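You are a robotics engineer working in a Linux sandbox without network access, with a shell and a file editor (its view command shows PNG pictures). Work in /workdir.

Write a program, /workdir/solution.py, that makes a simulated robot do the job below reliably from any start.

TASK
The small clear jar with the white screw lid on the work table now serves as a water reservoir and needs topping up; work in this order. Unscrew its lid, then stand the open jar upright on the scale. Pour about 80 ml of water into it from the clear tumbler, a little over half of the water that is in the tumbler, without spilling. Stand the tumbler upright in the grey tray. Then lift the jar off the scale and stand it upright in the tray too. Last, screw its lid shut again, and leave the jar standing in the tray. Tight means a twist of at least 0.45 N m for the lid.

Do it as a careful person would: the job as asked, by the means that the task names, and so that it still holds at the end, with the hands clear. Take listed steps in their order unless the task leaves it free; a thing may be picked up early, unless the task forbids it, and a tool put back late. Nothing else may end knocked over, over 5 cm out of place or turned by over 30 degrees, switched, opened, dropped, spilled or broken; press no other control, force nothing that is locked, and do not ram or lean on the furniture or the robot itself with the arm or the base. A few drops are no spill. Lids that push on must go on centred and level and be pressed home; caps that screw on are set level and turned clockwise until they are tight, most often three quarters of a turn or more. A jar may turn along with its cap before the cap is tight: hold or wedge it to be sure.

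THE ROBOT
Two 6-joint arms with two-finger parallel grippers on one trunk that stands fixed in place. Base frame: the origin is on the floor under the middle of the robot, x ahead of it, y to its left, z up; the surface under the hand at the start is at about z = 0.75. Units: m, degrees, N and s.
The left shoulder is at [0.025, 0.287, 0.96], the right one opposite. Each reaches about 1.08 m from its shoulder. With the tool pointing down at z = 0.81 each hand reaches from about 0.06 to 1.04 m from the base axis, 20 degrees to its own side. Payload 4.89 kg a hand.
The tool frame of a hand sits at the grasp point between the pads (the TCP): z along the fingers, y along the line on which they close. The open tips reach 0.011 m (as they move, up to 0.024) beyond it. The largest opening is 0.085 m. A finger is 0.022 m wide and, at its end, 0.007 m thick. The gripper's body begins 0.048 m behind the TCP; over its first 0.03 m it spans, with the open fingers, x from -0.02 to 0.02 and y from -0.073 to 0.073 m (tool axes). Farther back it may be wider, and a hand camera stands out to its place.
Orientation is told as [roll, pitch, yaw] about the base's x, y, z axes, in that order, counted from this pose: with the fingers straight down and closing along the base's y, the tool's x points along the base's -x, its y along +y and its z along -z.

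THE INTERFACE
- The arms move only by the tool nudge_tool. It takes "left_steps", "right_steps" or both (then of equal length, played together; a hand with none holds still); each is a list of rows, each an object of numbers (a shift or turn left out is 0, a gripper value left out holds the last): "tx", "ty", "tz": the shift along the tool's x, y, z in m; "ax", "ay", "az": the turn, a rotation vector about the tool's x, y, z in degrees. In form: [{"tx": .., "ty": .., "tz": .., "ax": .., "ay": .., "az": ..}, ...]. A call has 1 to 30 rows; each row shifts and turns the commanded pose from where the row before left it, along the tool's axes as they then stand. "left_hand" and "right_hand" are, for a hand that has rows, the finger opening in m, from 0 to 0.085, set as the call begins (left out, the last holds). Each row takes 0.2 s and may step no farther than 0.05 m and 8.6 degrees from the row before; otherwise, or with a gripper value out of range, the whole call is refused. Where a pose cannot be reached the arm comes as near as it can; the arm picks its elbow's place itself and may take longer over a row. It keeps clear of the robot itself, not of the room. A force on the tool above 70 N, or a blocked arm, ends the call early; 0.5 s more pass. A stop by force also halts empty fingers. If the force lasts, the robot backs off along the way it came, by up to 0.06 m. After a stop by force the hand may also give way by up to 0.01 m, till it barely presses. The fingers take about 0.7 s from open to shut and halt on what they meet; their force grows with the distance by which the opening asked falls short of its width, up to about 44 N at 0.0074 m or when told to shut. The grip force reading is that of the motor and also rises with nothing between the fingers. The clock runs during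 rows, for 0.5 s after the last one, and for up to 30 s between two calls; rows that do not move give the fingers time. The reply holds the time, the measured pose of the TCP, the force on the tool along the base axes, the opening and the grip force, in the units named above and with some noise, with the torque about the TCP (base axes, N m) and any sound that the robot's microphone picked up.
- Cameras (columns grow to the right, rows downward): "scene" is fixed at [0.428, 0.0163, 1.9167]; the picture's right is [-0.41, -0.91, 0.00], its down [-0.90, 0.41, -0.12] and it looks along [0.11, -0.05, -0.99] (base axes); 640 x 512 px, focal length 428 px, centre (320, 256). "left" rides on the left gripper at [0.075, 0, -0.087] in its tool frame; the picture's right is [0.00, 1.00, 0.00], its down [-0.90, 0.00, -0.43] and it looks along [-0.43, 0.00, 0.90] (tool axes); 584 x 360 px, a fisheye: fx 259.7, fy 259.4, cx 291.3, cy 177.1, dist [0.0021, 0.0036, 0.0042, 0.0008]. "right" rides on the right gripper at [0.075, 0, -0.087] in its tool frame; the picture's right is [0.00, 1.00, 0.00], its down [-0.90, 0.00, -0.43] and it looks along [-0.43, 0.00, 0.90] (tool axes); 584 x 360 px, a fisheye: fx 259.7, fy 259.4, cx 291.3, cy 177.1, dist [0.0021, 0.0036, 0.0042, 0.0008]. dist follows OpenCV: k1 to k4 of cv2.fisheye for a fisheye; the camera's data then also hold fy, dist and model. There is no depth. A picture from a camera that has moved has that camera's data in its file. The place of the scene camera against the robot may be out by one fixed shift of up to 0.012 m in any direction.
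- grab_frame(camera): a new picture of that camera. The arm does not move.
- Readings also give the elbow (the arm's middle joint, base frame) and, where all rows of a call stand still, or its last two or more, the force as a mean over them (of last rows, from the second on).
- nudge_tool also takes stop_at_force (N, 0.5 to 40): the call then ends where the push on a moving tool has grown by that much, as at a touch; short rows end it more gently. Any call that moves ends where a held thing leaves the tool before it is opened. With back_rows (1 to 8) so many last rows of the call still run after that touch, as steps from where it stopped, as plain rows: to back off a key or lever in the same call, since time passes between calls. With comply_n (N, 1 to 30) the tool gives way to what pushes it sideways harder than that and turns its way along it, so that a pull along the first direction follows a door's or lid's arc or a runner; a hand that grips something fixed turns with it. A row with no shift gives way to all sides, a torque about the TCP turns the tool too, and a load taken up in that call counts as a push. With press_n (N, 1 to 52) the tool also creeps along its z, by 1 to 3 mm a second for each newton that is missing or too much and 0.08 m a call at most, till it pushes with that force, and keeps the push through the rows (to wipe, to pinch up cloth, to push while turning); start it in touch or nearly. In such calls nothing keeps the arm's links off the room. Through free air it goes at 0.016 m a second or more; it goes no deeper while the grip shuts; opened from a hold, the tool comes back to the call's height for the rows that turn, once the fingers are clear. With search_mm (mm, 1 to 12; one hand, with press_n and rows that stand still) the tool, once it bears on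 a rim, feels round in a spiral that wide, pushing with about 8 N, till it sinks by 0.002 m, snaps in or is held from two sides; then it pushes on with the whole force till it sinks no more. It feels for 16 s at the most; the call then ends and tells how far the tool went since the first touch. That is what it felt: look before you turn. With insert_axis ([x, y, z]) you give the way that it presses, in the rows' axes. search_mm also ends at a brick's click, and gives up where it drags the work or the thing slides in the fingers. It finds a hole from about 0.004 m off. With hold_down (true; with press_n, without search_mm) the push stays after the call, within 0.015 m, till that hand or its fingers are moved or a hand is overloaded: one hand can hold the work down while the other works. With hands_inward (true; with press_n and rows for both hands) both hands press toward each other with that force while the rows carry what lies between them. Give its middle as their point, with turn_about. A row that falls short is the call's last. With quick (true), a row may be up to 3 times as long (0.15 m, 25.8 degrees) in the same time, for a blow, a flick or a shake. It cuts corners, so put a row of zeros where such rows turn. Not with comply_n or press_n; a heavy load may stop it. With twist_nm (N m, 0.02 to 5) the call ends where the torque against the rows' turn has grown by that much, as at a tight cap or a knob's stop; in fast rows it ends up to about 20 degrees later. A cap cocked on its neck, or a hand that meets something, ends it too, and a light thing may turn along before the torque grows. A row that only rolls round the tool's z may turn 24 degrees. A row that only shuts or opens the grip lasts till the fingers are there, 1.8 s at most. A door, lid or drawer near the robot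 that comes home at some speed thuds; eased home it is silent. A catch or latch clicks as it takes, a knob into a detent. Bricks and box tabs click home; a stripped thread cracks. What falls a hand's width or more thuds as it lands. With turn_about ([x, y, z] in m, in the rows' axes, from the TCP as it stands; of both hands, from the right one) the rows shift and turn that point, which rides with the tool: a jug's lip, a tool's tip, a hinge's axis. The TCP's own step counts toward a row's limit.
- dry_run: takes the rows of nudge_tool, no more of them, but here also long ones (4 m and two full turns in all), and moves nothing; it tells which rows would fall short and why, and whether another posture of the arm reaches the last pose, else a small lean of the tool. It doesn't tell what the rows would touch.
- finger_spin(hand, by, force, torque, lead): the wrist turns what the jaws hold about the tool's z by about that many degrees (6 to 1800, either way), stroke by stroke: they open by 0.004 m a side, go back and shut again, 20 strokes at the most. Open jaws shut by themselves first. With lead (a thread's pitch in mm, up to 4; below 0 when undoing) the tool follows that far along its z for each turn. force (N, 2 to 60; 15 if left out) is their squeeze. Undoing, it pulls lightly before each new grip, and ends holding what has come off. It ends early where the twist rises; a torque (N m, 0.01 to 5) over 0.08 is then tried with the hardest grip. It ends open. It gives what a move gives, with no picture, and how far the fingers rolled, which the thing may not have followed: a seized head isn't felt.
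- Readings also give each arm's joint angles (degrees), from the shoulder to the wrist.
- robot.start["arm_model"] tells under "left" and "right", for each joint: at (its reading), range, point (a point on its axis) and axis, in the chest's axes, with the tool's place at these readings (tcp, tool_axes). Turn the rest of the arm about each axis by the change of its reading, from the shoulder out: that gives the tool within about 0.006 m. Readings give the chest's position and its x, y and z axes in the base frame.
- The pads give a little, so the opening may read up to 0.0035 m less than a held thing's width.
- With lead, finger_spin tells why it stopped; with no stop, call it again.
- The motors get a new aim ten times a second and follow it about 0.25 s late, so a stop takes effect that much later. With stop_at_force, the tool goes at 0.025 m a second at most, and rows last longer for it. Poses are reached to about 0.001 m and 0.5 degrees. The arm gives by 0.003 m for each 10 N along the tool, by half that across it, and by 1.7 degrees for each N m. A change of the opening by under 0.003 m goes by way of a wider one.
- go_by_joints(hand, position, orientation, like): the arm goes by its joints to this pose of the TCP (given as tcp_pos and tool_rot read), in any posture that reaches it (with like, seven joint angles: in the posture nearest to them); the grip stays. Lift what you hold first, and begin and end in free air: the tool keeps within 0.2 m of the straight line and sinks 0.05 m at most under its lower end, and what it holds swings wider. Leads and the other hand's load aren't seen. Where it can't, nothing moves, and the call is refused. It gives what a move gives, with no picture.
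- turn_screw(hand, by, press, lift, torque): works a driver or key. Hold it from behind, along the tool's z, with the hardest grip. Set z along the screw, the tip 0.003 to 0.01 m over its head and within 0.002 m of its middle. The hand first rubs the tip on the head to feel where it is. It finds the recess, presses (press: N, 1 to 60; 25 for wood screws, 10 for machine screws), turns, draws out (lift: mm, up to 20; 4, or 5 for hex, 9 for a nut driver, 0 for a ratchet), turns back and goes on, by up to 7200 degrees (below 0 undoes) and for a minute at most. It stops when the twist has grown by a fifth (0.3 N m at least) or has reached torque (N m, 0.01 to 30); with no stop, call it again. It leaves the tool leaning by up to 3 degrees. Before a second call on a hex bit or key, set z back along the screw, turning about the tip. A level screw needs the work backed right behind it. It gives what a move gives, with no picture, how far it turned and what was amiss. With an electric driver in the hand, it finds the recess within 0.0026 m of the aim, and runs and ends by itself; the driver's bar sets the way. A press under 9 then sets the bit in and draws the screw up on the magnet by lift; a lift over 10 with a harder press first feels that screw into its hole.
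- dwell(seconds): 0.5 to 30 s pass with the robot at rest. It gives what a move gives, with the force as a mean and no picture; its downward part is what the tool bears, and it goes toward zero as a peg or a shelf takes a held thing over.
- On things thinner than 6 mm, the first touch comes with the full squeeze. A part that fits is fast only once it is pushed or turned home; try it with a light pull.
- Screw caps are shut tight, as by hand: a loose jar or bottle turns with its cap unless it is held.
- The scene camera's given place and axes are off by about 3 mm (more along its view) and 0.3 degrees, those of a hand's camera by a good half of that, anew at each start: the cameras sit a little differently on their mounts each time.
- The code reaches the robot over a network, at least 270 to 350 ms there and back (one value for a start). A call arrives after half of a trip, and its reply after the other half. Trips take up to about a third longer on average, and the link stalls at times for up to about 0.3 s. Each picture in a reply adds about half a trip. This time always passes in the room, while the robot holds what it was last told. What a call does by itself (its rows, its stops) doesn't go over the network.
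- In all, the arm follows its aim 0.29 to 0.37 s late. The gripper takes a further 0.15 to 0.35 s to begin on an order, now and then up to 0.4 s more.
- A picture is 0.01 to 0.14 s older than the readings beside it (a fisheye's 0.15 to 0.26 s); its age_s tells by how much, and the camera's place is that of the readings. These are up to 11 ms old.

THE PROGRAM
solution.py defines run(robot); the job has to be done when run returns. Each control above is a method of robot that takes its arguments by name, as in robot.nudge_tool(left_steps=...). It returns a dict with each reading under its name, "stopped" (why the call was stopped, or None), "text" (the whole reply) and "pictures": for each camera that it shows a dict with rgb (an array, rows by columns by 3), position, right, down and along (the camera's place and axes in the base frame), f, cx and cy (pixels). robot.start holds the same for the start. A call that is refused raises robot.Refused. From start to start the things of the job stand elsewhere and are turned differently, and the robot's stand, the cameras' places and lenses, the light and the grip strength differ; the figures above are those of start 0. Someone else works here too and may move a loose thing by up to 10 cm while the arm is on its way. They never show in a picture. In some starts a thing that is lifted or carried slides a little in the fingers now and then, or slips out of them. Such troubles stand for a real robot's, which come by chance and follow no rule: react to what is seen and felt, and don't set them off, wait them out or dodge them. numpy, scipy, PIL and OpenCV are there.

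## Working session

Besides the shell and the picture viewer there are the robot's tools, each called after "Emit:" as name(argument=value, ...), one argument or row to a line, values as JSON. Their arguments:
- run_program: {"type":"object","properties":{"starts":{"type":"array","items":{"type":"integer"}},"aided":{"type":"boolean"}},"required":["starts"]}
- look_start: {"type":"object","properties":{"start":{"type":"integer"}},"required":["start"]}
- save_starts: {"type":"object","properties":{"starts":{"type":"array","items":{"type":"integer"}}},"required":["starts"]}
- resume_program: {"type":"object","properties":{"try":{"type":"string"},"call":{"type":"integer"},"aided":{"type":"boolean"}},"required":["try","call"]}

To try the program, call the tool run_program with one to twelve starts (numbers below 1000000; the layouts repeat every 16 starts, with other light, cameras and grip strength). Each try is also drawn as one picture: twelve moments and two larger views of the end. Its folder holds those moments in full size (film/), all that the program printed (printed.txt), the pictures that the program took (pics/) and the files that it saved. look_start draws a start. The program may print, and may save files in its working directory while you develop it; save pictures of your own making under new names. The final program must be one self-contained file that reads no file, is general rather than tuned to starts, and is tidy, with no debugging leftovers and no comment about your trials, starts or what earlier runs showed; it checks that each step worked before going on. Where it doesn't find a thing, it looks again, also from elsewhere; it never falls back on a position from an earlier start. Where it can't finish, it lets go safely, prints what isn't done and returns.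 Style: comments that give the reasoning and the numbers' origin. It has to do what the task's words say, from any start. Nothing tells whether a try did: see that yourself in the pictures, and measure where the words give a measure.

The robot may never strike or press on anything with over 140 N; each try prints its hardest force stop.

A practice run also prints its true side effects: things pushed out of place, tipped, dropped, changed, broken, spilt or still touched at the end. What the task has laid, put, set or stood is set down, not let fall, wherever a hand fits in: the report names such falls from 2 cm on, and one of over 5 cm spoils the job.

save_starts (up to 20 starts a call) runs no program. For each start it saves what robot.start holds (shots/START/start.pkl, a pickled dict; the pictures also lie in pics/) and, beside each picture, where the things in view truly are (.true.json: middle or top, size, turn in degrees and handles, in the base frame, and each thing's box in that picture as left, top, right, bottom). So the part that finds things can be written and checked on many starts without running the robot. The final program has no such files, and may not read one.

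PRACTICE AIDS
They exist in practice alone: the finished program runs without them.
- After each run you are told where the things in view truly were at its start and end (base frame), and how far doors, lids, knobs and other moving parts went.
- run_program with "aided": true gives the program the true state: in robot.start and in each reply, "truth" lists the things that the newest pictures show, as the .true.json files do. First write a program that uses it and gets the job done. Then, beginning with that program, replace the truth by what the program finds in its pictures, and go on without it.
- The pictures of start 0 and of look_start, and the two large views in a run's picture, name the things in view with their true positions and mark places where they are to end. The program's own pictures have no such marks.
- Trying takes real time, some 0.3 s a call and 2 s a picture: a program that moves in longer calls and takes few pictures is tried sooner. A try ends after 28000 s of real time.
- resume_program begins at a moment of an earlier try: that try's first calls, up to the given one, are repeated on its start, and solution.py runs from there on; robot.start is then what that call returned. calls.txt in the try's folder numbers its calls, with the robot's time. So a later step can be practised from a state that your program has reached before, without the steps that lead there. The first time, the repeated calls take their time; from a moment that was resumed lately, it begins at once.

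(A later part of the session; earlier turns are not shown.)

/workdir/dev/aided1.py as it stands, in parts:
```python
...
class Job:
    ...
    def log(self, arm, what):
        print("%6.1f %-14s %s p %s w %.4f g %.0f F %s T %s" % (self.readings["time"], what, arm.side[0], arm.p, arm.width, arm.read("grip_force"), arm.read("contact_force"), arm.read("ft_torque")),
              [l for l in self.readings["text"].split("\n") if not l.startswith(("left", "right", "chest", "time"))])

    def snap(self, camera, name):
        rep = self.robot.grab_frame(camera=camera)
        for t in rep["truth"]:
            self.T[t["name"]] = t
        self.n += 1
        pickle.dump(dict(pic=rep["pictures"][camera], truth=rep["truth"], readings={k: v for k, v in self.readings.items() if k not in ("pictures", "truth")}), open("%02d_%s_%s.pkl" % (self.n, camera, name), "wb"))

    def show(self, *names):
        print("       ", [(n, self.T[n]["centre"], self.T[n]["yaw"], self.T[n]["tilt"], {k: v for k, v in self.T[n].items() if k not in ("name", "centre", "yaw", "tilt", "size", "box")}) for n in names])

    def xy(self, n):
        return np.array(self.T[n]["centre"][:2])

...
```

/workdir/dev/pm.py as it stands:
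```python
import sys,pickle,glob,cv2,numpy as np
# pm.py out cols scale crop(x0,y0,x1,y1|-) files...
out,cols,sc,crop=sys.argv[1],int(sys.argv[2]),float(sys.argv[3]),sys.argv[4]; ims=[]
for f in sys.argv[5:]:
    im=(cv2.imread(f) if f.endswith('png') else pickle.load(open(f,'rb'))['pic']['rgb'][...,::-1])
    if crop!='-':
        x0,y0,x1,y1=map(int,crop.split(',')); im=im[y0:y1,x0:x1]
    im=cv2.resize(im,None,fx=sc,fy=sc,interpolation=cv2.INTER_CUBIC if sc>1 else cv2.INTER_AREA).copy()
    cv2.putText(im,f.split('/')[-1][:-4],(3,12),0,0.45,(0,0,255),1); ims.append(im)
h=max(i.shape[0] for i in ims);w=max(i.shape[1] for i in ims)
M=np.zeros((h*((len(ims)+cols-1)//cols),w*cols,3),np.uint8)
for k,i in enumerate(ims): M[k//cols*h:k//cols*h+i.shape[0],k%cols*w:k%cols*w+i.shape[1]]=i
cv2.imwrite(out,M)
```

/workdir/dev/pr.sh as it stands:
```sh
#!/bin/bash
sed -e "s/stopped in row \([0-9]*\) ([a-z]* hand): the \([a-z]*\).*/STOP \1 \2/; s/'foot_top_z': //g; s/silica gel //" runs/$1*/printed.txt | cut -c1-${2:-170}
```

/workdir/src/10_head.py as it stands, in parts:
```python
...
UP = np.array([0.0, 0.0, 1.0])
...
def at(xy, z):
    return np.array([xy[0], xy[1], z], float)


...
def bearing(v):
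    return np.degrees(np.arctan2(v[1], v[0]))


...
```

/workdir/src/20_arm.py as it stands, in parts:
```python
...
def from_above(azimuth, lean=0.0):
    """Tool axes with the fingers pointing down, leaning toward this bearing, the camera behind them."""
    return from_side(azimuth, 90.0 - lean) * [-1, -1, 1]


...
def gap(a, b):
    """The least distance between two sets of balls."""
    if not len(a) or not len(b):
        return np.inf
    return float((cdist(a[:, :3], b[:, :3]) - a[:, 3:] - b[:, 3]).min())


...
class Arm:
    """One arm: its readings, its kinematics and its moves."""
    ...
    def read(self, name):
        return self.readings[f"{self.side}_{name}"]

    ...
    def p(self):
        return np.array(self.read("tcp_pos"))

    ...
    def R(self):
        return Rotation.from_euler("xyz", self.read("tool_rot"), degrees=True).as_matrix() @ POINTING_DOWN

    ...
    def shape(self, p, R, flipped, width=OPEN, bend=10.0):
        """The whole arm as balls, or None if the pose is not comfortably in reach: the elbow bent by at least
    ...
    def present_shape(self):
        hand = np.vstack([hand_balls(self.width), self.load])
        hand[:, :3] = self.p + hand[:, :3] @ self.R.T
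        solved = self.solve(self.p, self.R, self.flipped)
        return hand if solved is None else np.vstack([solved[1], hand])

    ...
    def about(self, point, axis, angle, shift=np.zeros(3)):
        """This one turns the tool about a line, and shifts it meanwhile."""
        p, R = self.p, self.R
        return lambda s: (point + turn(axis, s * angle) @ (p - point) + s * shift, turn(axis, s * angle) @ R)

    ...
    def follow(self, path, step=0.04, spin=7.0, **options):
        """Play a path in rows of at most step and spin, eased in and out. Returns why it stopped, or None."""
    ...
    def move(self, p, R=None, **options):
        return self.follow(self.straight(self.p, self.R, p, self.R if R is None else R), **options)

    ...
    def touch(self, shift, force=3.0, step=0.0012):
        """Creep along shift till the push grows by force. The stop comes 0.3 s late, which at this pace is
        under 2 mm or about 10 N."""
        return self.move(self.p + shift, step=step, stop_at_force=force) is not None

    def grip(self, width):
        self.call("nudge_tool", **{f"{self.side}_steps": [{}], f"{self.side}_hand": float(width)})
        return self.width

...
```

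View /workdir/dev/m0.png

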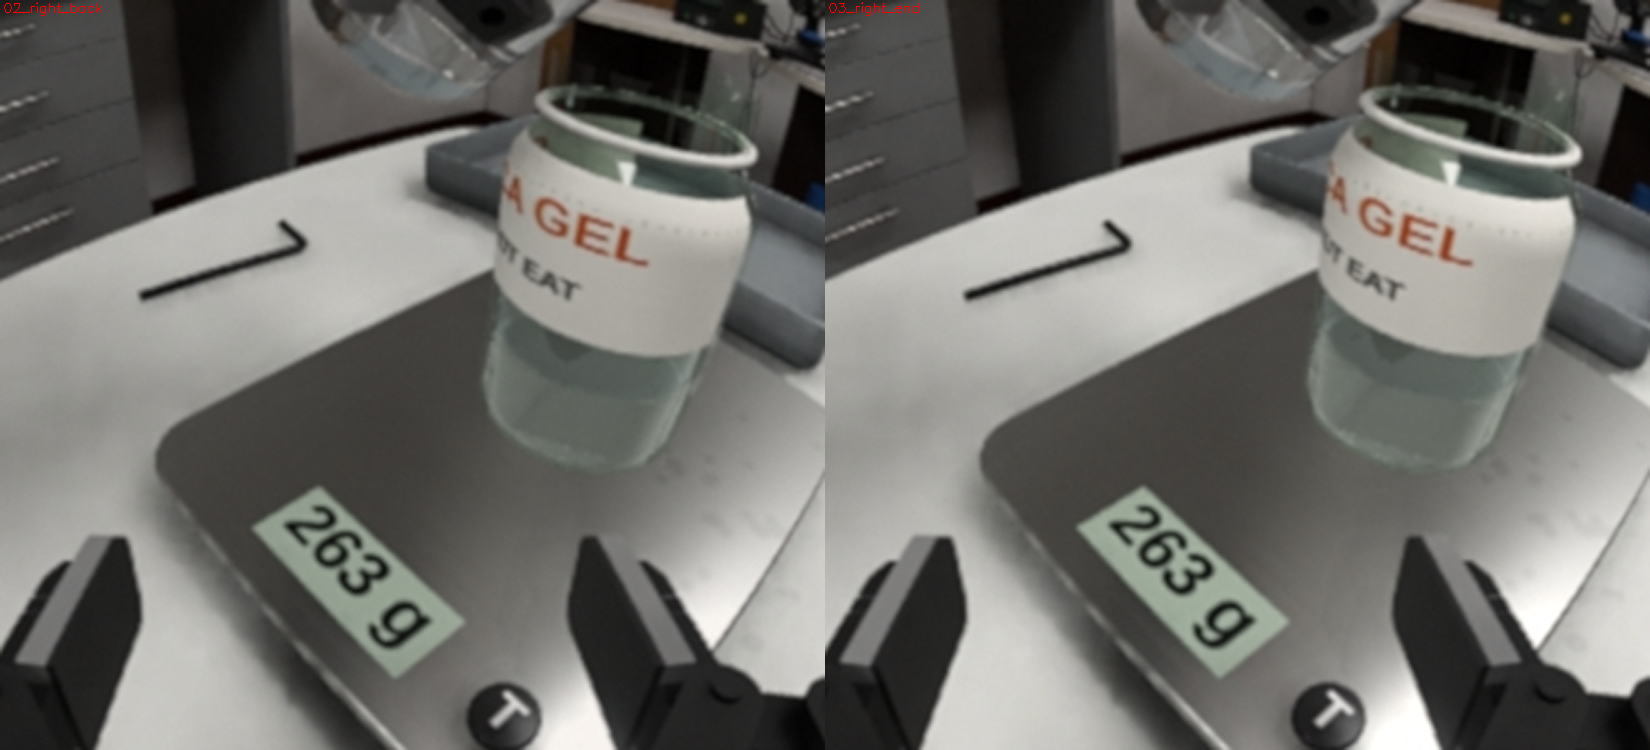

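```bash
cd /workdir; bash dev/pr.sh 006 200 | head -60; sed -n 1,62p runs/006_start0/calls.txt | tr '\n' ';'
```

```text
jar az -40
  25.8 jar gripped    r p [ 0.5013 -0.423   0.8274] w 0.0715 g 43 F [0.6, 0.7, 0.4] T [0.01, -0.02, 0.01] []
        [('jar', [0.506, -0.427, 0.809], 172.0, 0, {[0.75, 0.868]})]
spot [ 0.5  -0.14] -5
  32.9 over spot      r p [ 0.4944 -0.1399  0.8405] w 0.0715 g 43 F [0.5, 0.0, -2.0] T [0.03, 0.01, -0.03] []
        [('jar', [0.501, -0.14, 0.822], -153.0, 0, {[0.763, 0.881]})]
True
  37.2 jar down       r p [ 0.4954 -0.1407  0.8273] w 0.0715 g 43 F [0.9, 0.2, 0.8] T [-0.08, 0.03, -0.03] ["STOP 15 force
        [('jar', [0.501, -0.141, 0.809], -153.0, 0, {[0.75, 0.868]}), ('lid', [0.501, -0.141, 0.864], -153.0, 0, {[0.856, 0.872]})]
strokes 0 -90.0 30.0
  54.9 at lid         l p [ 0.5006 -0.1409  0.8766] w 0.0744 g 0 F [-0.2, -0.5, -0.5] T [-0.02, 0.02, 0.02] []
  58.4 lid gripped    l p [ 0.5003 -0.1411  0.8769] w 0.0612 g 43 F [0.5, 0.7, 0.0] T [0.01, 0.03, -0.01] []
  60.2 turned         l p [ 0.5005 -0.141   0.877 ] w 0.0612 g 44 F [-1.6, 2.0, 0.1] T [0.05, 0.07, -0.76] []
  62.3 turned         l p [ 0.5004 -0.1412  0.8771] w 0.0612 g 44 F [-0.3, 0.5, 1.9] T [0.04, 0.04, -0.28] []
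  67.7 turned         l p [ 0.5017 -0.1417  0.8783] w 0.0612 g 44 F [-3.5, 1.3, 4.9] T [-0.01, 0.05, -0.06] []
  67.7                r p [ 0.4951 -0.1412  0.8275] w 0.0715 g 43 F [2.2, -0.1, 0.5] T [0.01, 0.11, 0.05] []
        [('jar', [0.501, -0.141, 0.809], -153.0, 0, {[0.75, 0.868]}), ('lid', [0.501, -0.142, 0.865], -33.0, 0, {[0.858, 0.873]})]
  70.8 pulled         l p [ 0.502  -0.1416  0.8791] w 0.0612 g 44 F [-1.4, -0.1, -1.4] T [0.04, 0.0, -0.04] ["STOP 8 force
        [('jar', [0.501, -0.141, 0.81], -153.0, 0, {[0.751, 0.869]}), ('lid', [0.502, -0.142, 0.866], -33.0, 0, {[0.859, 0.874]})]
  83.6 lid gripped    l p [ 0.5014 -0.1414  0.8799] w 0.0608 g 43 F [-1.3, 0.5, -0.6] T [0.0, -0.01, 0.01] []
  85.5 turned         l p [ 0.5013 -0.1414  0.8798] w 0.0608 g 43 F [0.2, -0.6, 2.2] T [0.0, 0.01, -0.04] []
  87.6 turned         l p [ 0.5013 -0.1416  0.8798] w 0.0608 g 42 F [-0.1, 1.8, 3.2] T [-0.02, 0.03, -0.05] []
  93.1 turned         l p [ 0.5016 -0.1413  0.881 ] w 0.0608 g 43 F [-0.8, -1.5, 3.1] T [0.15, 0.01, -0.06] []
  93.1                r p [ 0.4954 -0.1408  0.8281] w 0.0715 g 43 F [0.5, 1.3, -4.1] T [-0.24, -0.01, 0.04] []
        [('jar', [0.501, -0.141, 0.809], -153.0, 0, {[0.75, 0.869]}), ('lid', [0.502, -0.141, 0.867], 87.0, 0, {[0.859, 0.875]})]
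  96.3 pulled         l p [ 0.5017 -0.1412  0.8829] w 0.0608 g 43 F [0.0, 0.6, -0.5] T [-0.01, 0.0, 0.02] ["STOP 8 force
        [('jar', [0.501, -0.141, 0.811], -153.0, 0, {[0.752, 0.87]}), ('lid', [0.502, -0.141, 0.869], 87.0, 0, {[0.861, 0.876]})]
 109.5 lid gripped    l p [ 0.5014 -0.1414  0.8822] w 0.0605 g 44 F [0.8, -0.2, 2.1] T [-0.01, 0.0, -0.02] []
 111.4 turned         l p [ 0.5014 -0.1411  0.8824] w 0.0605 g 43 F [0.4, -0.1, 0.2] T [0.01, -0.04, -0.04] []
 113.4 turned         l p [ 0.5017 -0.1412  0.8823] w 0.0605 g 44 F [0.5, -0.7, 2.4] T [0.01, 0.01, -0.08] []
 118.8 turned         l p [ 0.5015 -0.1409  0.8825] w 0.0605 g 44 F [1.0, -0.1, 2.5] T [0.02, 0.0, -0.02] []
 118.8                r p [ 0.4952 -0.1402  0.8293] w 0.0715 g 43 F [-0.8, -0.7, -4.7] T [-0.02, 0.0, 0.01] []
        [('jar', [0.501, -0.141, 0.811], -153.0, 0, {[0.752, 0.87]}), ('lid', [0.501, -0.141, 0.869], -153.0, 0, {[0.861, 0.876]})]
 122.0 pulled         l p [ 0.5017 -0.1407  0.8884] w 0.0605 g 43 F [-0.1, -0.8, -0.7] T [0.02, 0.0, 0.0] []
 124.4 lid off        l p [ 0.5011 -0.1417  0.9073] w 0.0605 g 44 F [0.9, -0.4, 0.6] T [-0.01, -0.01, 0.0] []
        [('jar', [0.502, -0.141, 0.811], -153.0, 0, {[0.752, 0.87]}), ('lid', [0.501, -0.142, 0.894], -153.0, 0, {[0.886, 0.901]})]
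scale az 25
        [('jar', [0.728, 0.061, 0.839], -123.0, 0, {[0.78, 0.899]})]
True
 143.6 on scale       r p [0.7224 0.0584 0.8457] w 0.0715 g 43 F [0.2, -0.1, 0.4] T [-0.04, 0.02, 0.0] ["STOP 15 force
        [('jar', [0.727, 0.06, 0.827], -123.0, 0, {[0.768, 0.886]})]
        [('jar', [0.727, 0.06, 0.827], -123.0, 0, {[0.768, 0.886]})]
        [('lid', [0.5, -0.14, 0.77], 126.0, 0, {[0.762, 0.778]})]
True
 164.8 lid down       l p [ 0.5005 -0.1393  0.7713] w 0.0605 g 43 F [-0.1, -0.4, 0.5] T [0.03, -0.03, 0.0] ["STOP 14 force
        [('lid', [0.5, -0.139, 0.757], 126.0, 0, {[0.75, 0.765]})]
tumbler az -10
None
 196.2 at tumbler     l p [0.382  0.0843 0.7996] w 0.0852 g 0 F [-0.3, -0.9, -0.5] T [0.0, -0.03, 0.0] []
        [('tumbler', [0.385, 0.084, 0.796], 74.0, 0, {[0.75, 0.842]})]
 199.2 tumbler gripped l p [0.3817 0.0843 0.7996] w 0.0763 g 43 F [-1.1, 0.2, 0.7] T [0.01, -0.06, -0.05] []
        [('tumbler', [0.385, 0.084, 0.796], 74.0, 0, {[0.75, 0.842]})]
 208.0 beside jar     l p [0.7643 0.1475 0.8733] w 0.0763 g 43 F [-0.2, 0.1, -4.0] T [-0.01, -0.01, 0.04] []
        [('tumbler', [0.768, 0.146, 0.869], 59.0, 0, {[0.823, 0.916]})]
gap 0.08847103312033255 [0.0035, -0.0017, -0.0056, -0.009, -0.0069, -0.0037]
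        [('tumbler', [0.761, 0.133, 0.901], 57.0, 40, {[0.837, 0.964]})]
 224.4 tilt 42        l p [0.7556 0.1289 0.9055] w 0.0763 g 43 F [0.3, 0.4, -4.0] T [-0.02, 0.04, -0.02] []
        [('tumbler', [0.76, 0.13, 0.903], 57.0, 42, {[0.839, 0.966]}), ('jar', [0.727, 0.06, 0.827], -123.0, 0, {[0.768, 0.886]})]
 229.1 tilt 44        l p [0.7549 0.1267 0.9061] w 0.0763 g 43 F [-0.3, -0.6, -3.8] T [-0.01, 0.01, 0.03] []
        [('tumbler', [0.759, 0.128, 0.903], 57.0, 44, {[0.84, 0.967]}), ('jar', [0.727, 0.06, 0.827], -123.0, 0, {[0.768, 0.886]})]
1 3.3 s nudge_tool;2 5.6 s nudge_tool;3 9.9 s go_by_joints;4 10.3 s grab_frame;5 13.9 s nudge_tool;6 15.5 s nudge_tool;7 15.8 s grab_frame;8 18.2 s nudge_tool;9 18.6 s grab_frame;10 21.2 s nudge_tool;11 22.8 s nudge_tool;12 23.2 s grab_frame;13 25.8 s nudge_tool;14 26.1 s grab_frame;15 28.2 s nudge_tool;16 31.2 s nudge_tool;17 32.9 s nudge_tool;18 33.3 s grab_frame;19 37.2 s nudge_tool;20 37.6 s grab_frame;21 43.8 s nudge_tool;22 45.5 s nudge_tool;23 45.8 s grab_frame;24 47.6 s nudge_tool;25 50.0 s nudge_tool;26 51.6 s nudge_tool;27 53.3 s nudge_tool;28 54.9 s nudge_tool;29 55.2 s grab_frame;30 55.8 s grab_frame;31 58.4 s nudge_tool;32 60.2 s nudge_tool;33 62.3 s nudge_tool;34 67.7 s nudge_tool;35 68.0 s grab_frame;36 70.8 s nudge_tool;37 72.4 s nudge_tool;38 74.0 s nudge_tool;39 74.4 s grab_frame;40 79.6 s nudge_tool;41 81.3 s nudge_tool;42 83.6 s nudge_tool;43 85.5 s nudge_tool;44 87.6 s nudge_tool;45 93.1 s nudge_tool;46 93.4 s grab_frame;47 96.3 s nudge_tool;48 98.0 s nudge_tool;49 99.8 s nudge_tool;50 100.1 s grab_frame;51 105.3 s nudge_tool;52 107.0 s nudge_tool;53 109.5 s nudge_tool;54 111.4 s nudge_tool;55 113.4 s nudge_tool;56 118.8 s nudge_tool;57 119.1 s grab_frame;58 122.0 s nudge_tool;59 124.4 s nudge_tool;60 124.8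 s grab_frame;61 125.3 s grab_frame;62 127.4 s nudge_tool;
```

```bash
cd /workdir; cat > dev/screw1.py <<'E'
def lid_z(bottom, lean): return bottom + 0.002 + 0.019 * np.cos(np.radians(lean)) + 0.011 * np.sin(np.radians(lean))
def run(robot):
    j = Job(robot); L, R = j.left, j.right; J = "silica gel jar"
    R.touch(-0.006 * UP)
    j.snap("left", "high"); j.show(J, "lid")
    jar = j.xy(J); Rl = L.R
    lid_in_tool = (at(j.xy("lid"), j.T["lid"]["centre"][2] - 0.0075) - L.p) @ L.R
    def pose(off, z, Rl): return at(jar + off, z) - Rl @ lid_in_tool
    L.move(pose([0, 0], 0.895, Rl), Rl); j.snap("left", "h27"); j.snap("right", "h27")
    for off in ([0.004, 0], [0, 0.003], [-0.002, 0]):
        L.move(pose(off, 0.872, Rl), Rl, step=0.01)
        print(off, L.touch(-0.016 * UP, force=4)); j.log(L, "set")
        j.snap("right", "set"); j.show(J, "lid")
        if off[0] >= 0: L.move(L.p + 0.008 * UP)
    L.grip(0.074); j.snap("right", "let_go"); j.show(J, "lid")
    lean = 25; hi, lo = 0, -110
    zl = lid_z(j.T["lid"]["centre"][2] - 0.0075, lean)
    L.move(L.p + 0.02 * UP); L.move(at(jar, zl + 0.02), from_above(hi, lean)); L.move(at(jar, zl), from_above(hi, lean), step=0.01)
    j.snap("left", "lean_open")
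    L.grip(0); j.log(L, "gripped"); j.snap("left", "lean_held"); j.show(J, "lid")
    L.move(L.p + 0.035 * UP, step=0.008); j.snap("left", "lean_up"); j.snap("right", "lean_up"); j.show(J, "lid")
    L.move(L.p - 0.022 * UP, step=0.01)
    print(L.touch(-0.018 * UP, force=4)); j.log(L, "set")
    for k in range(5):
        st = L.follow(L.about(at(jar, 0), UP, lo - hi, -0.0035 * (hi - lo) / 360 * UP), spin=6, twist_nm=0.3); j.log(L, "screwed"); j.log(R, ""); print(bearing(L.R[:, 2]))
        j.snap("right", "screw"); j.show(J, "lid")
        if st:
            for _ in range(5):
                L.follow(L.about(at(jar, 0), UP, -3), spin=1); j.log(L, "more"); print(bearing(L.R[:, 2]), R.read("ft_torque")); j.snap("right", "screw"); j.show(J, "lid")
                if abs(L.read("ft_torque")[2]) > 1.0: break
            break
        L.grip(0.072)
        j.snap("right", "screw_open"); j.show(J, "lid")
        zl = lid_z(j.T["lid"]["centre"][2] - 0.0075, lean)
        L.follow(L.about(at(jar, 0), UP, hi - lo, (zl - L.p[2]) * UP), spin=8); L.grip(0.0); j.log(L, "regripped")
    L.grip(0.076); L.move(L.p + 0.07 * UP); j.snap("right", "end"); j.show(J, "lid")
E
cat src/10_head.py src/20_arm.py dev/aided1.py dev/screw1.py > solution.py
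```

```text
(no output)
```

Emit:
resume_program(
  try="006_start0",
  call=62,
  aided=true,
)

```text
start 0: the program ran to its end; ended at 220 s after 56 calls; force stops 0; side effects: bead jar is still touched; picture: runs/010_start0/film.png
truly, at the start (base frame, m): silica gel jar middle [0.506, -0.427, 0.809], turned 172.0 degrees; kitchen scale pan top [0.728, 0.06, 0.768], turned -90.0 degrees; tumbler middle [0.385, 0.084, 0.796], turned 74.0 degrees; print tray top [0.937, 0.137, 0.753], turned -86.0 degrees; lid middle [0.506, -0.427, 0.864], turned 172.0 degrees; kitchen scale tare button middle [0.624, 0.005, 0.769], slid to -0.0 (shut 0.0, open 0.002); kitchen scale middle [0.71, 0.06, 0.759], turned -90.0 degrees; hex key middle [0.7, 0.26, 0.752], turned -10.0 degrees; pliers middle [0.688, -0.407, 0.758], turned -20.0 degrees; sanding block middle [0.66, -0.52, 0.765], turned 5.0 degrees; printed gear middle [0.64, -0.182, 0.759], turned -56.0 degrees
truly, at the end (base frame, m): silica gel jar middle [0.503, -0.143, 0.81], turned -150.0 degrees; kitchen scale pan top [0.728, 0.06, 0.768], turned -90.0 degrees; tumbler middle [0.385, 0.084, 0.796], turned 74.0 degrees; print tray top [0.937, 0.137, 0.753], turned -86.0 degrees; lid middle [0.503, -0.143, 0.865], turned -57.0 degrees; printed gear middle [0.64, -0.182, 0.759], turned -56.0 degrees; printed gear middle [0.66, -0.13, 0.759], turned -90.0 degrees; kitchen scale tare button middle [0.624, 0.005, 0.769], slid to -0.0 (shut 0.0, open 0.002); printed gear middle [0.688, -0.175, 0.759], turned -73.0 degrees; kitchen scale middle [0.71, 0.06, 0.759], turned -90.0 degrees; pliers middle [0.688, -0.407, 0.758], turned -20.0 degrees; printed block middle [0.835, -0.14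, 0.761], turned -86.0 degrees; sanding block middle [0.66, -0.52, 0.765], turned 5.0 degrees
truly, parts that move: kitchen scale tare button slides from 0 (shut) to 2 (open) mm: -0 at the start, -0 to -0 on the way, -0 at the end
ripped      l p [ 0.4996 -0.1402  0.8836] w 0.0613 g 44 F [-0.6, 4.0, 0.9] T [0.13, -0.03, 0.01] []
 200.6 screwed        l p [ 0.5016 -0.1384  0.8831] w 0.0613 g 44 F [0.0, 1.0, -0.3] T [0.02, 0.02, -0.53] ['stopped in row 11 (left hand): the torque grew by the amount asked; the commanded pose is now the measured one']
 200.6                r p [ 0.4956 -0.1416  0.8281] w 0.0713 g 42 F [0.5, -1.5, -0.8] T [0.06, -0.03, 0.52] ['stopped in row 11 (left hand): the torque grew by the amount asked; the commanded pose is now the measured one']
-57.8848350784116
        [('silica gel jar', [0.503, -0.142, 0.81], -149.0, 1, {'foot_top_z': [0.751, 0.869]}), ('lid', [0.504, -0.143, 0.865], -45.0, 1, {'foot_top_z': [0.857, 0.873]})]
 204.0 more           l p [ 0.5012 -0.1389  0.8838] w 0.0613 g 44 F [0.2, -0.8, 1.4] T [-0.05, 0.01, 0.5] []
-58.86012341899976 [-0.02, -0.02, -0.48]
        [('silica gel jar', [0.503, -0.143, 0.81], -151.0, 0, {'foot_top_z': [0.751, 0.87]}), ('lid', [0.503, -0.143, 0.866], -47.0, 0, {'foot_top_z': [0.858, 0.873]})]
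 206.7 more           l p [ 0.5013 -0.1386  0.8838] w 0.0613 g 43 F [1.3, -2.3, -1.1] T [-0.03, 0.0, 0.58] []
-61.8649074642267 [-0.06, -0.02, -0.53]
        [('silica gel jar', [0.503, -0.143, 0.811], -151.0, 0, {'foot_top_z': [0.751, 0.87]}), ('lid', [0.503, -0.143, 0.866], -49.0, 0, {'foot_top_z': [0.858, 0.873]})]
 209.4 more           l p [ 0.5018 -0.1388  0.8833] w 0.0613 g 43 F [0.0, -1.0, 3.0] T [0.03, 0.03, 0.72] []
-65.0714487156862 [-0.04, 0.01, -0.67]
        [('silica gel jar', [0.503, -0.143, 0.81], -151.0, 0, {'foot_top_z': [0.751, 0.869]}), ('lid', [0.503, -0.143, 0.865], -52.0, 0, {'foot_top_z': [0.857, 0.873]})]
 212.2 more           l p [ 0.5021 -0.1387  0.8838] w 0.0613 g 44 F [-0.9, -0.8, -0.4] T [0.06, 0.07, 0.75] []
-67.59241639224712 [-0.11, -0.05, -0.73]
        [('silica gel jar', [0.503, -0.143, 0.81], -151.0, 0, {'foot_top_z': [0.751, 0.87]}), ('lid', [0.503, -0.143, 0.866], -55.0, 0, {'foot_top_z': [0.858, 0.873]})]
 214.9 more           l p [ 0.5016 -0.1385  0.8837] w 0.0613 g 44 F [1.4, -1.7, 0.9] T [0.08, -0.03, 0.83] []
-70.69241639224711 [-0.14, -0.07, -0.84]
        [('silica gel jar', [0.502, -0.143, 0.81], -151.0, 0, {'foot_top_z': [0.751, 0.87]}), ('lid', [0.503, -0.143, 0.866], -58.0, 0, {'foot_top_z': [0.858, 0.873]})]
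        [('silica gel jar', [0.503, -0.143, 0.81], -150.0, 1, {'foot_top_z': [0.751, 0.87]}), ('lid', [0.503, -0.143, 0.865], -57.0, 1, {'foot_top_z': [0.857, 0.873]})]
```

```bash
cd /workdir; bash dev/pr.sh 010 200
```

```text
        [('jar', [0.502, -0.141, 0.809], -152.0, 0, {[0.75, 0.868]}), ('lid', [0.501, -0.142, 0.955], -153.0, 0, {[0.947, 0.963]})]
[0.004, 0] True
 133.4 set            l p [ 0.5055 -0.14    0.8903] w 0.0603 g 43 F [0.0, 0.2, 0.3] T [0.0, 0.04, 0.0] ["STOP 8 force
        [('jar', [0.502, -0.141, 0.809], -152.0, 0, {[0.75, 0.868]}), ('lid', [0.505, -0.14, 0.876], -153.0, 0, {[0.868, 0.883]})]
[0, 0.003] True
 139.9 set            l p [ 0.502  -0.1382  0.8903] w 0.0603 g 43 F [0.0, -0.5, 0.7] T [0.01, 0.02, 0.03] ["STOP 9 force
        [('jar', [0.502, -0.141, 0.809], -152.0, 0, {[0.75, 0.868]}), ('lid', [0.501, -0.138, 0.876], -153.0, 0, {[0.868, 0.883]})]
[-0.002, 0] True
 146.1 set            l p [ 0.5006 -0.1415  0.89  ] w 0.0603 g 44 F [-0.2, 0.0, 1.0] T [0.03, -0.01, 0.01] ["STOP 8 force
        [('jar', [0.502, -0.141, 0.809], -152.0, 0, {[0.75, 0.868]}), ('lid', [0.5, -0.142, 0.875], -153.0, 0, {[0.868, 0.883]})]
        [('jar', [0.502, -0.141, 0.809], -152.0, 0, {[0.75, 0.868]}), ('lid', [0.502, -0.141, 0.867], -154.0, 0, {[0.859, 0.875]})]
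 157.9 gripped        l p [ 0.502  -0.1409  0.8839] w 0.0600 g 43 F [-0.7, 0.5, 3.0] T [0.01, 0.0, 0.0] []
        [('jar', [0.502, -0.141, 0.809], -152.0, 0, {[0.75, 0.868]}), ('lid', [0.502, -0.141, 0.867], -154.0, 0, {[0.859, 0.875]})]
        [('jar', [0.502, -0.141, 0.809], -152.0, 0, {[0.75, 0.868]}), ('lid', [0.503, -0.141, 0.901], -154.0, 0, {[0.893, 0.908]})]
True
 168.1 set            l p [ 0.5019 -0.1407  0.8838] w 0.0600 g 43 F [-0.1, -0.1, 0.7] T [-0.02, 0.04, 0.03] ["STOP 16 force
 173.3 screwed        l p [ 0.5021 -0.1407  0.8826] w 0.0600 g 43 F [-0.9, -1.0, 3.8] T [0.0, -0.05, 0.07] []
 173.3                r p [ 0.4957 -0.1403  0.8283] w 0.0715 g 44 F [0.6, 0.7, 0.9] T [-0.02, 0.01, -0.04] []
-111.01249824301009
        [('jar', [0.502, -0.141, 0.809], -153.0, 0, {[0.75, 0.868]}), ('lid', [0.502, -0.141, 0.866], 96.0, 0, {[0.858, 0.873]})]
        [('jar', [0.502, -0.141, 0.809], -152.0, 0, {[0.75, 0.868]}), ('lid', [0.502, -0.141, 0.866], 96.0, 0, {[0.858, 0.873]})]
 182.9 regripped      l p [ 0.5013 -0.1426  0.8847] w 0.0613 g 42 F [-4.2, 4.5, 1.9] T [-2.12, -1.11, -3.44] []
 188.1 screwed        l p [ 0.5041 -0.1396  0.8833] w 0.0613 g 43 F [5.4, -4.4, 5.8] T [-0.16, -0.63, 0.08] []
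 188.1                r p [ 0.4946 -0.1392  0.8281] w 0.0713 g 42 F [-4.2, 3.7, -5.7] T [0.0, 0.26, -0.02] []
-120.02662469794072
        [('jar', [0.502, -0.14, 0.81], -150.0, 1, {[0.75, 0.869]}), ('lid', [0.503, -0.139, 0.865], -1.0, 1, {[0.857, 0.874]})]
        [('jar', [0.504, -0.141, 0.81], -150.0, 0, {[0.751, 0.869]}), ('lid', [0.504, -0.141, 0.866], -1.0, 0, {[0.858, 0.874]})]
 197.7 regripped      l p [ 0.4996 -0.1402  0.8836] w 0.0613 g 44 F [-0.6, 4.0, 0.9] T [0.13, -0.03, 0.01] []
 200.6 screwed        l p [ 0.5016 -0.1384  0.8831] w 0.0613 g 44 F [0.0, 1.0, -0.3] T [0.02, 0.02, -0.53] ['STOP 11 torque
 200.6                r p [ 0.4956 -0.1416  0.8281] w 0.0713 g 42 F [0.5, -1.5, -0.8] T [0.06, -0.03, 0.52] ['STOP 11 torque
-57.8848350784116
        [('jar', [0.503, -0.142, 0.81], -149.0, 1, {[0.751, 0.869]}), ('lid', [0.504, -0.143, 0.865], -45.0, 1, {[0.857, 0.873]})]
 204.0 more           l p [ 0.5012 -0.1389  0.8838] w 0.0613 g 44 F [0.2, -0.8, 1.4] T [-0.05, 0.01, 0.5] []
-58.86012341899976 [-0.02, -0.02, -0.48]
        [('jar', [0.503, -0.143, 0.81], -151.0, 0, {[0.751, 0.87]}), ('lid', [0.503, -0.143, 0.866], -47.0, 0, {[0.858, 0.873]})]
 206.7 more           l p [ 0.5013 -0.1386  0.8838] w 0.0613 g 43 F [1.3, -2.3, -1.1] T [-0.03, 0.0, 0.58] []
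-61.8649074642267 [-0.06, -0.02, -0.53]
        [('jar', [0.503, -0.143, 0.811], -151.0, 0, {[0.751, 0.87]}), ('lid', [0.503, -0.143, 0.866], -49.0, 0, {[0.858, 0.873]})]
 209.4 more           l p [ 0.5018 -0.1388  0.8833] w 0.0613 g 43 F [0.0, -1.0, 3.0] T [0.03, 0.03, 0.72] []
-65.0714487156862 [-0.04, 0.01, -0.67]
        [('jar', [0.503, -0.143, 0.81], -151.0, 0, {[0.751, 0.869]}), ('lid', [0.503, -0.143, 0.865], -52.0, 0, {[0.857, 0.873]})]
 212.2 more           l p [ 0.5021 -0.1387  0.8838] w 0.0613 g 44 F [-0.9, -0.8, -0.4] T [0.06, 0.07, 0.75] []
-67.59241639224712 [-0.11, -0.05, -0.73]
        [('jar', [0.503, -0.143, 0.81], -151.0, 0, {[0.751, 0.87]}), ('lid', [0.503, -0.143, 0.866], -55.0, 0, {[0.858, 0.873]})]
 214.9 more           l p [ 0.5016 -0.1385  0.8837] w 0.0613 g 44 F [1.4, -1.7, 0.9] T [0.08, -0.03, 0.83] []
-70.69241639224711 [-0.14, -0.07, -0.84]
        [('jar', [0.502, -0.143, 0.81], -151.0, 0, {[0.751, 0.87]}), ('lid', [0.503, -0.143, 0.866], -58.0, 0, {[0.858, 0.873]})]
        [('jar', [0.503, -0.143, 0.81], -150.0, 1, {[0.751, 0.87]}), ('lid', [0.503, -0.143, 0.865], -57.0, 1, {[0.857, 0.873]})]
```

```bash
cd /workdir; python3 - <<'E'
import pickle,glob
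for f in sorted(glob.glob('runs/010_start0/*.pkl')):
    d=pickle.load(open(f,'rb'));r=d['readings'];print(f[16:],r['time'],r['left_joint angles'],r['left_tool_rot'],r['left_width'])
E
sed -n 90,104p runs/010_start0/calls.txt; python3 dev/pm.py dev/m0.png 4 0.8 - runs/010_start0/0*.pkl runs/010_start0/1[0-6]*.pkl
```

```text
01_left_high.pkl 125.6 [41.1, 32.1, 0.0, 74.0, 106.0, 90.3, 70.9] [0.1, -0.3, 29.8] 0.0603
02_left_h27.pkl 127.9 [41.0, 34.6, 0.0, 77.9, 112.5, 90.3, 70.8] [0.1, -0.3, 29.8] 0.0603
03_right_h27.pkl 127.9 [41.0, 34.6, 0.0, 77.9, 112.5, 90.3, 70.8] [0.1, -0.3, 29.8] 0.0603
04_right_set.pkl 133.4 [40.8, 36.1, 0.0, 79.8, 115.9, 90.3, 70.6] [0.1, -0.3, 29.8] 0.0603
05_right_set.pkl 139.9 [40.9, 35.7, 0.0, 80.5, 116.2, 90.3, 70.7] [0.1, -0.3, 29.8] 0.0603
06_right_set.pkl 146.1 [41.2, 35.9, 0.0, 80.2, 116.1, 90.3, 70.9] [0.1, -0.3, 29.8] 0.0603
07_right_let_go.pkl 148.3 [41.3, 35.9, 0.0, 80.1, 116.1, 90.3, 71.0] [0.1, -0.3, 29.8] 0.0744
08_left_lean_open.pkl 155.1 [46.9, 33.8, 0.0, 94.1, 145.8, 107.6, 43.9] [-0.4, -24.9, -0.1] 0.0744
09_left_lean_held.pkl 157.9 [46.9, 33.7, 0.0, 94.1, 145.6, 107.6, 43.9] [-0.3, -24.9, -0.1] 0.06
10_left_lean_up.pkl 160.8 [46.8, 31.1, 0.0, 92.5, 141.5, 107.6, 43.9] [-0.3, -24.8, -0.1] 0.06
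11_right_lean_up.pkl 160.8 [46.8, 31.1, 0.0, 92.5, 141.5, 107.6, 43.9] [-0.3, -24.8, -0.1] 0.06
12_right_screw.pkl 173.3 [32.6, 33.1, 0.0, 91.6, 130.0, 65.7, -76.6] [-0.3, -24.9, -110.3] 0.06
13_right_screw_open.pkl 175.6 [32.6, 33.2, 0.0, 91.6, 130.1, 65.7, -76.6] [-0.3, -24.9, -110.3] 0.0727
14_right_screw.pkl 188.1 [32.8, 34.3, 0.0, 87.7, 123.2, 66.7, -75.7] [-4.8, -22.8, -107.8] 0.0613
15_right_screw_open.pkl 190.4 [32.8, 34.8, 0.0, 87.0, 121.2, 66.5, -76.3] [-6.4, -22.7, -107.7] 0.0716
16_right_screw.pkl 200.6 [38.1, 30.4, 0.0, 101.0, 153.5, 82.3, -3.7] [-6.2, -22.6, -42.1] 0.0613
17_right_screw.pkl 204.0 [38.0, 30.3, 0.0, 101.0, 153.5, 81.8, -4.8] [-6.2, -22.8, -43.2] 0.0613
18_right_screw.pkl 206.7 [37.6, 30.3, 0.0, 100.9, 152.9, 80.6, -7.8] [-6.3, -22.7, -45.9] 0.0613
19_right_screw.pkl 209.4 [37.1, 30.4, 0.0, 100.5, 151.8, 79.3, -11.0] [-6.4, -22.6, -48.8] 0.0613
20_right_screw.pkl 212.2 [36.7, 30.4, 0.0, 100.3, 151.0, 78.3, -13.9] [-6.3, -22.5, -51.5] 0.0613
21_right_screw.pkl 214.9 [36.3, 30.4, 0.0, 100.0, 149.9, 77.1, -17.3] [-6.3, -22.5, -54.6] 0.0613
22_right_end.pkl 218.9 [36.1, 24.8, 0.0, 96.7, 140.7, 76.5, -19.0] [-6.3, -22.6, -56.1] 0.0769
90 163.9 s nudge_tool
91 168.1 s nudge_tool
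92 173.3 s nudge_tool
93 173.6 s grab_frame
94 175.6 s nudge_tool
95 176.0 s grab_frame
96 180.3 s nudge_tool
97 182.9 s nudge_tool
98 188.1 s nudge_tool
99 188.6 s grab_frame
100 190.4 s nudge_tool
101 190.7 s grab_frame
102 195.1 s nudge_tool
103 197.7 s nudge_tool
104 200.6 s nudge_tool
```

View /workdir/dev/m0.png

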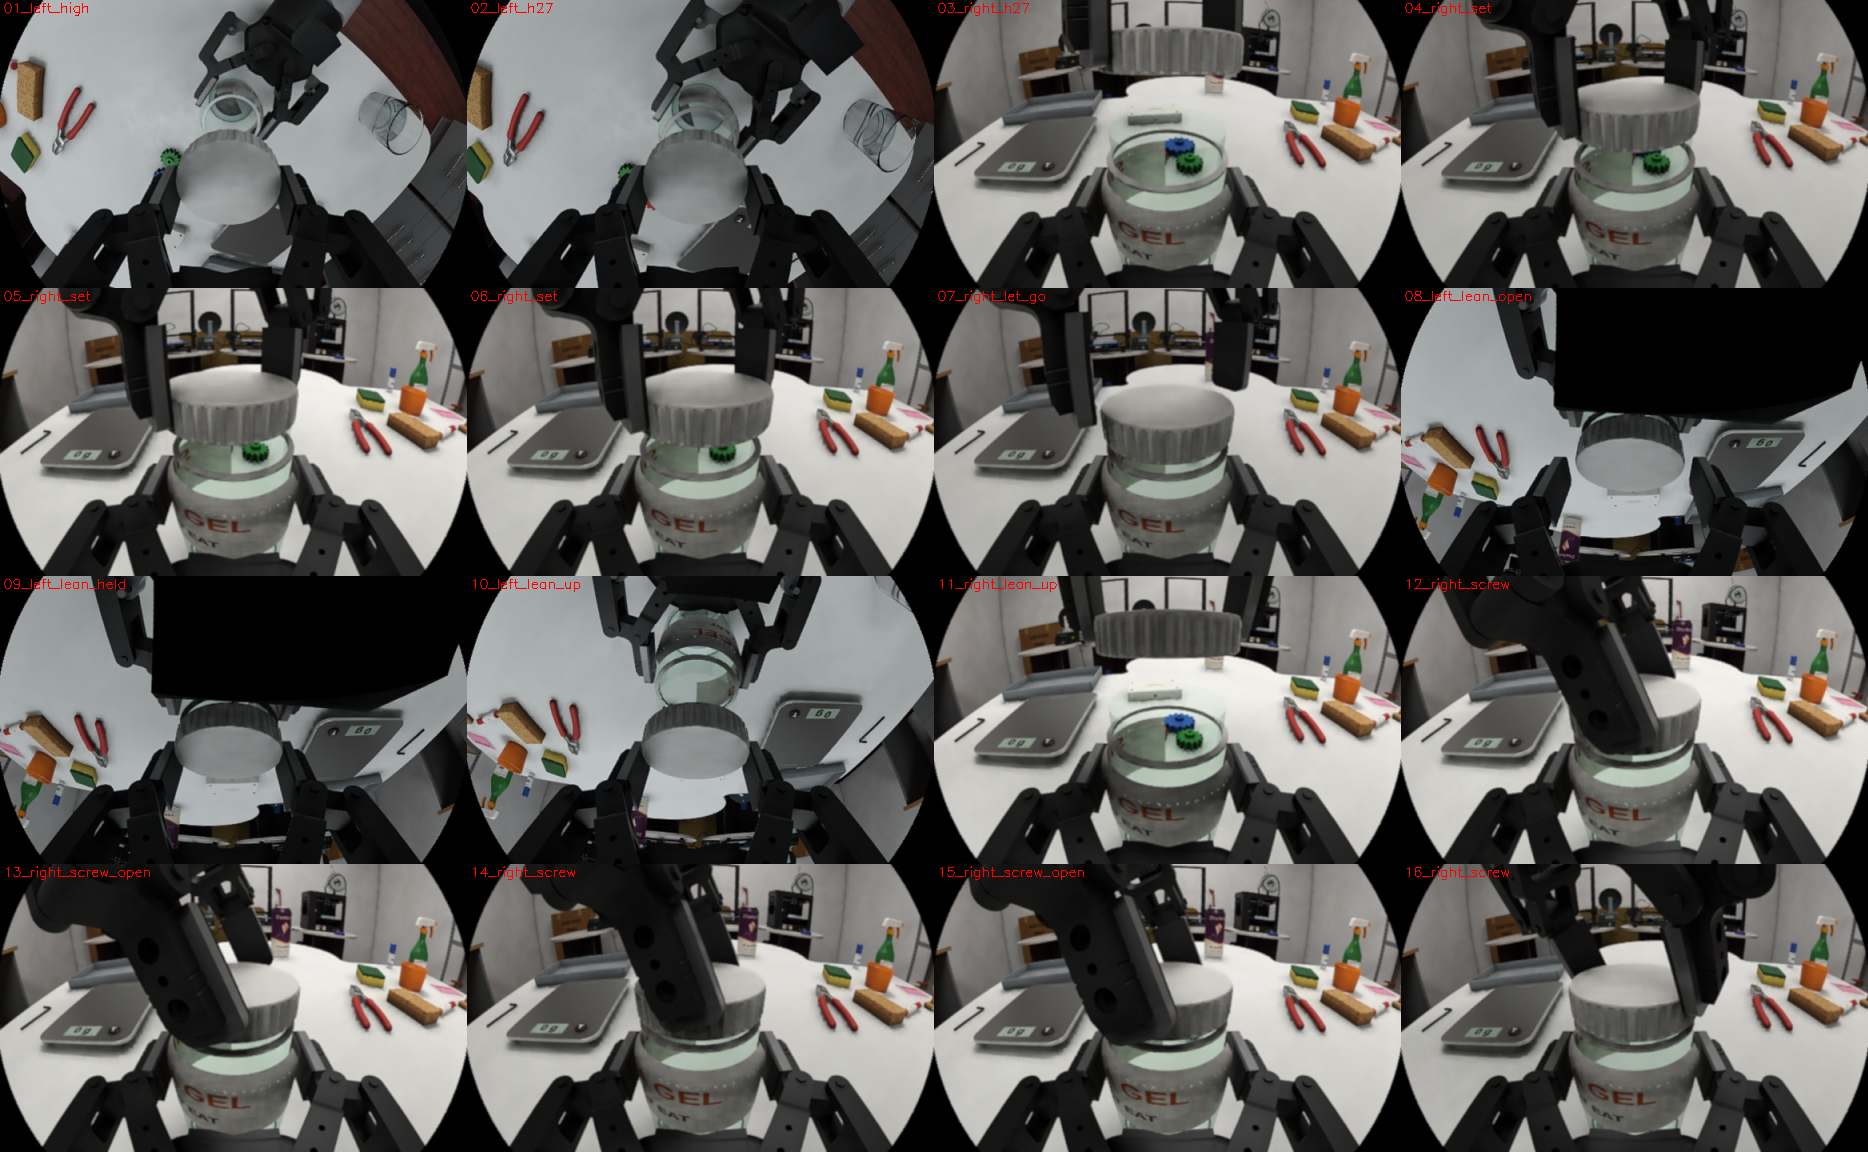

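```bash
cd /workdir; python3 - <<'E'
exec(open('src/10_head.py').read()); exec(open('src/20_arm.py').read())
import pickle
r=pickle.load(open('runs/010_start0/09_left_lean_held.pkl','rb'))['readings']
L=Arm(None,r,'left');R=Arm(None,r,'right')
for az in range(-50,20,5):
    print(az, round(gap(L.shape(L.p,from_above(az,25),False,0.072),R.present_shape()),4),end='; ')
E
python3 dev/pm.py dev/m0.png 3 1.0 - shots/{1,2,3,4,5,6}/pics/*scene.png;  python3 dev/pm.py dev/m1.png 3 1.0 - shots/{1,2,3}/pics/*left.png shots/{1,2,3}/pics/*right.png runs/006_start0/{02,03,26,27,24,69}*.pkl
```

```text
-50 0.0214; -45 0.0249; -40 0.0263; -35 0.0241; -30 0.0162; -25 0.0086; -20 0.0016; -15 -0.0042; -10 -0.0083; -5 -0.0099; 0 -0.0085; 5 -0.0046; 10 0.0011; 15 0.008; 
```

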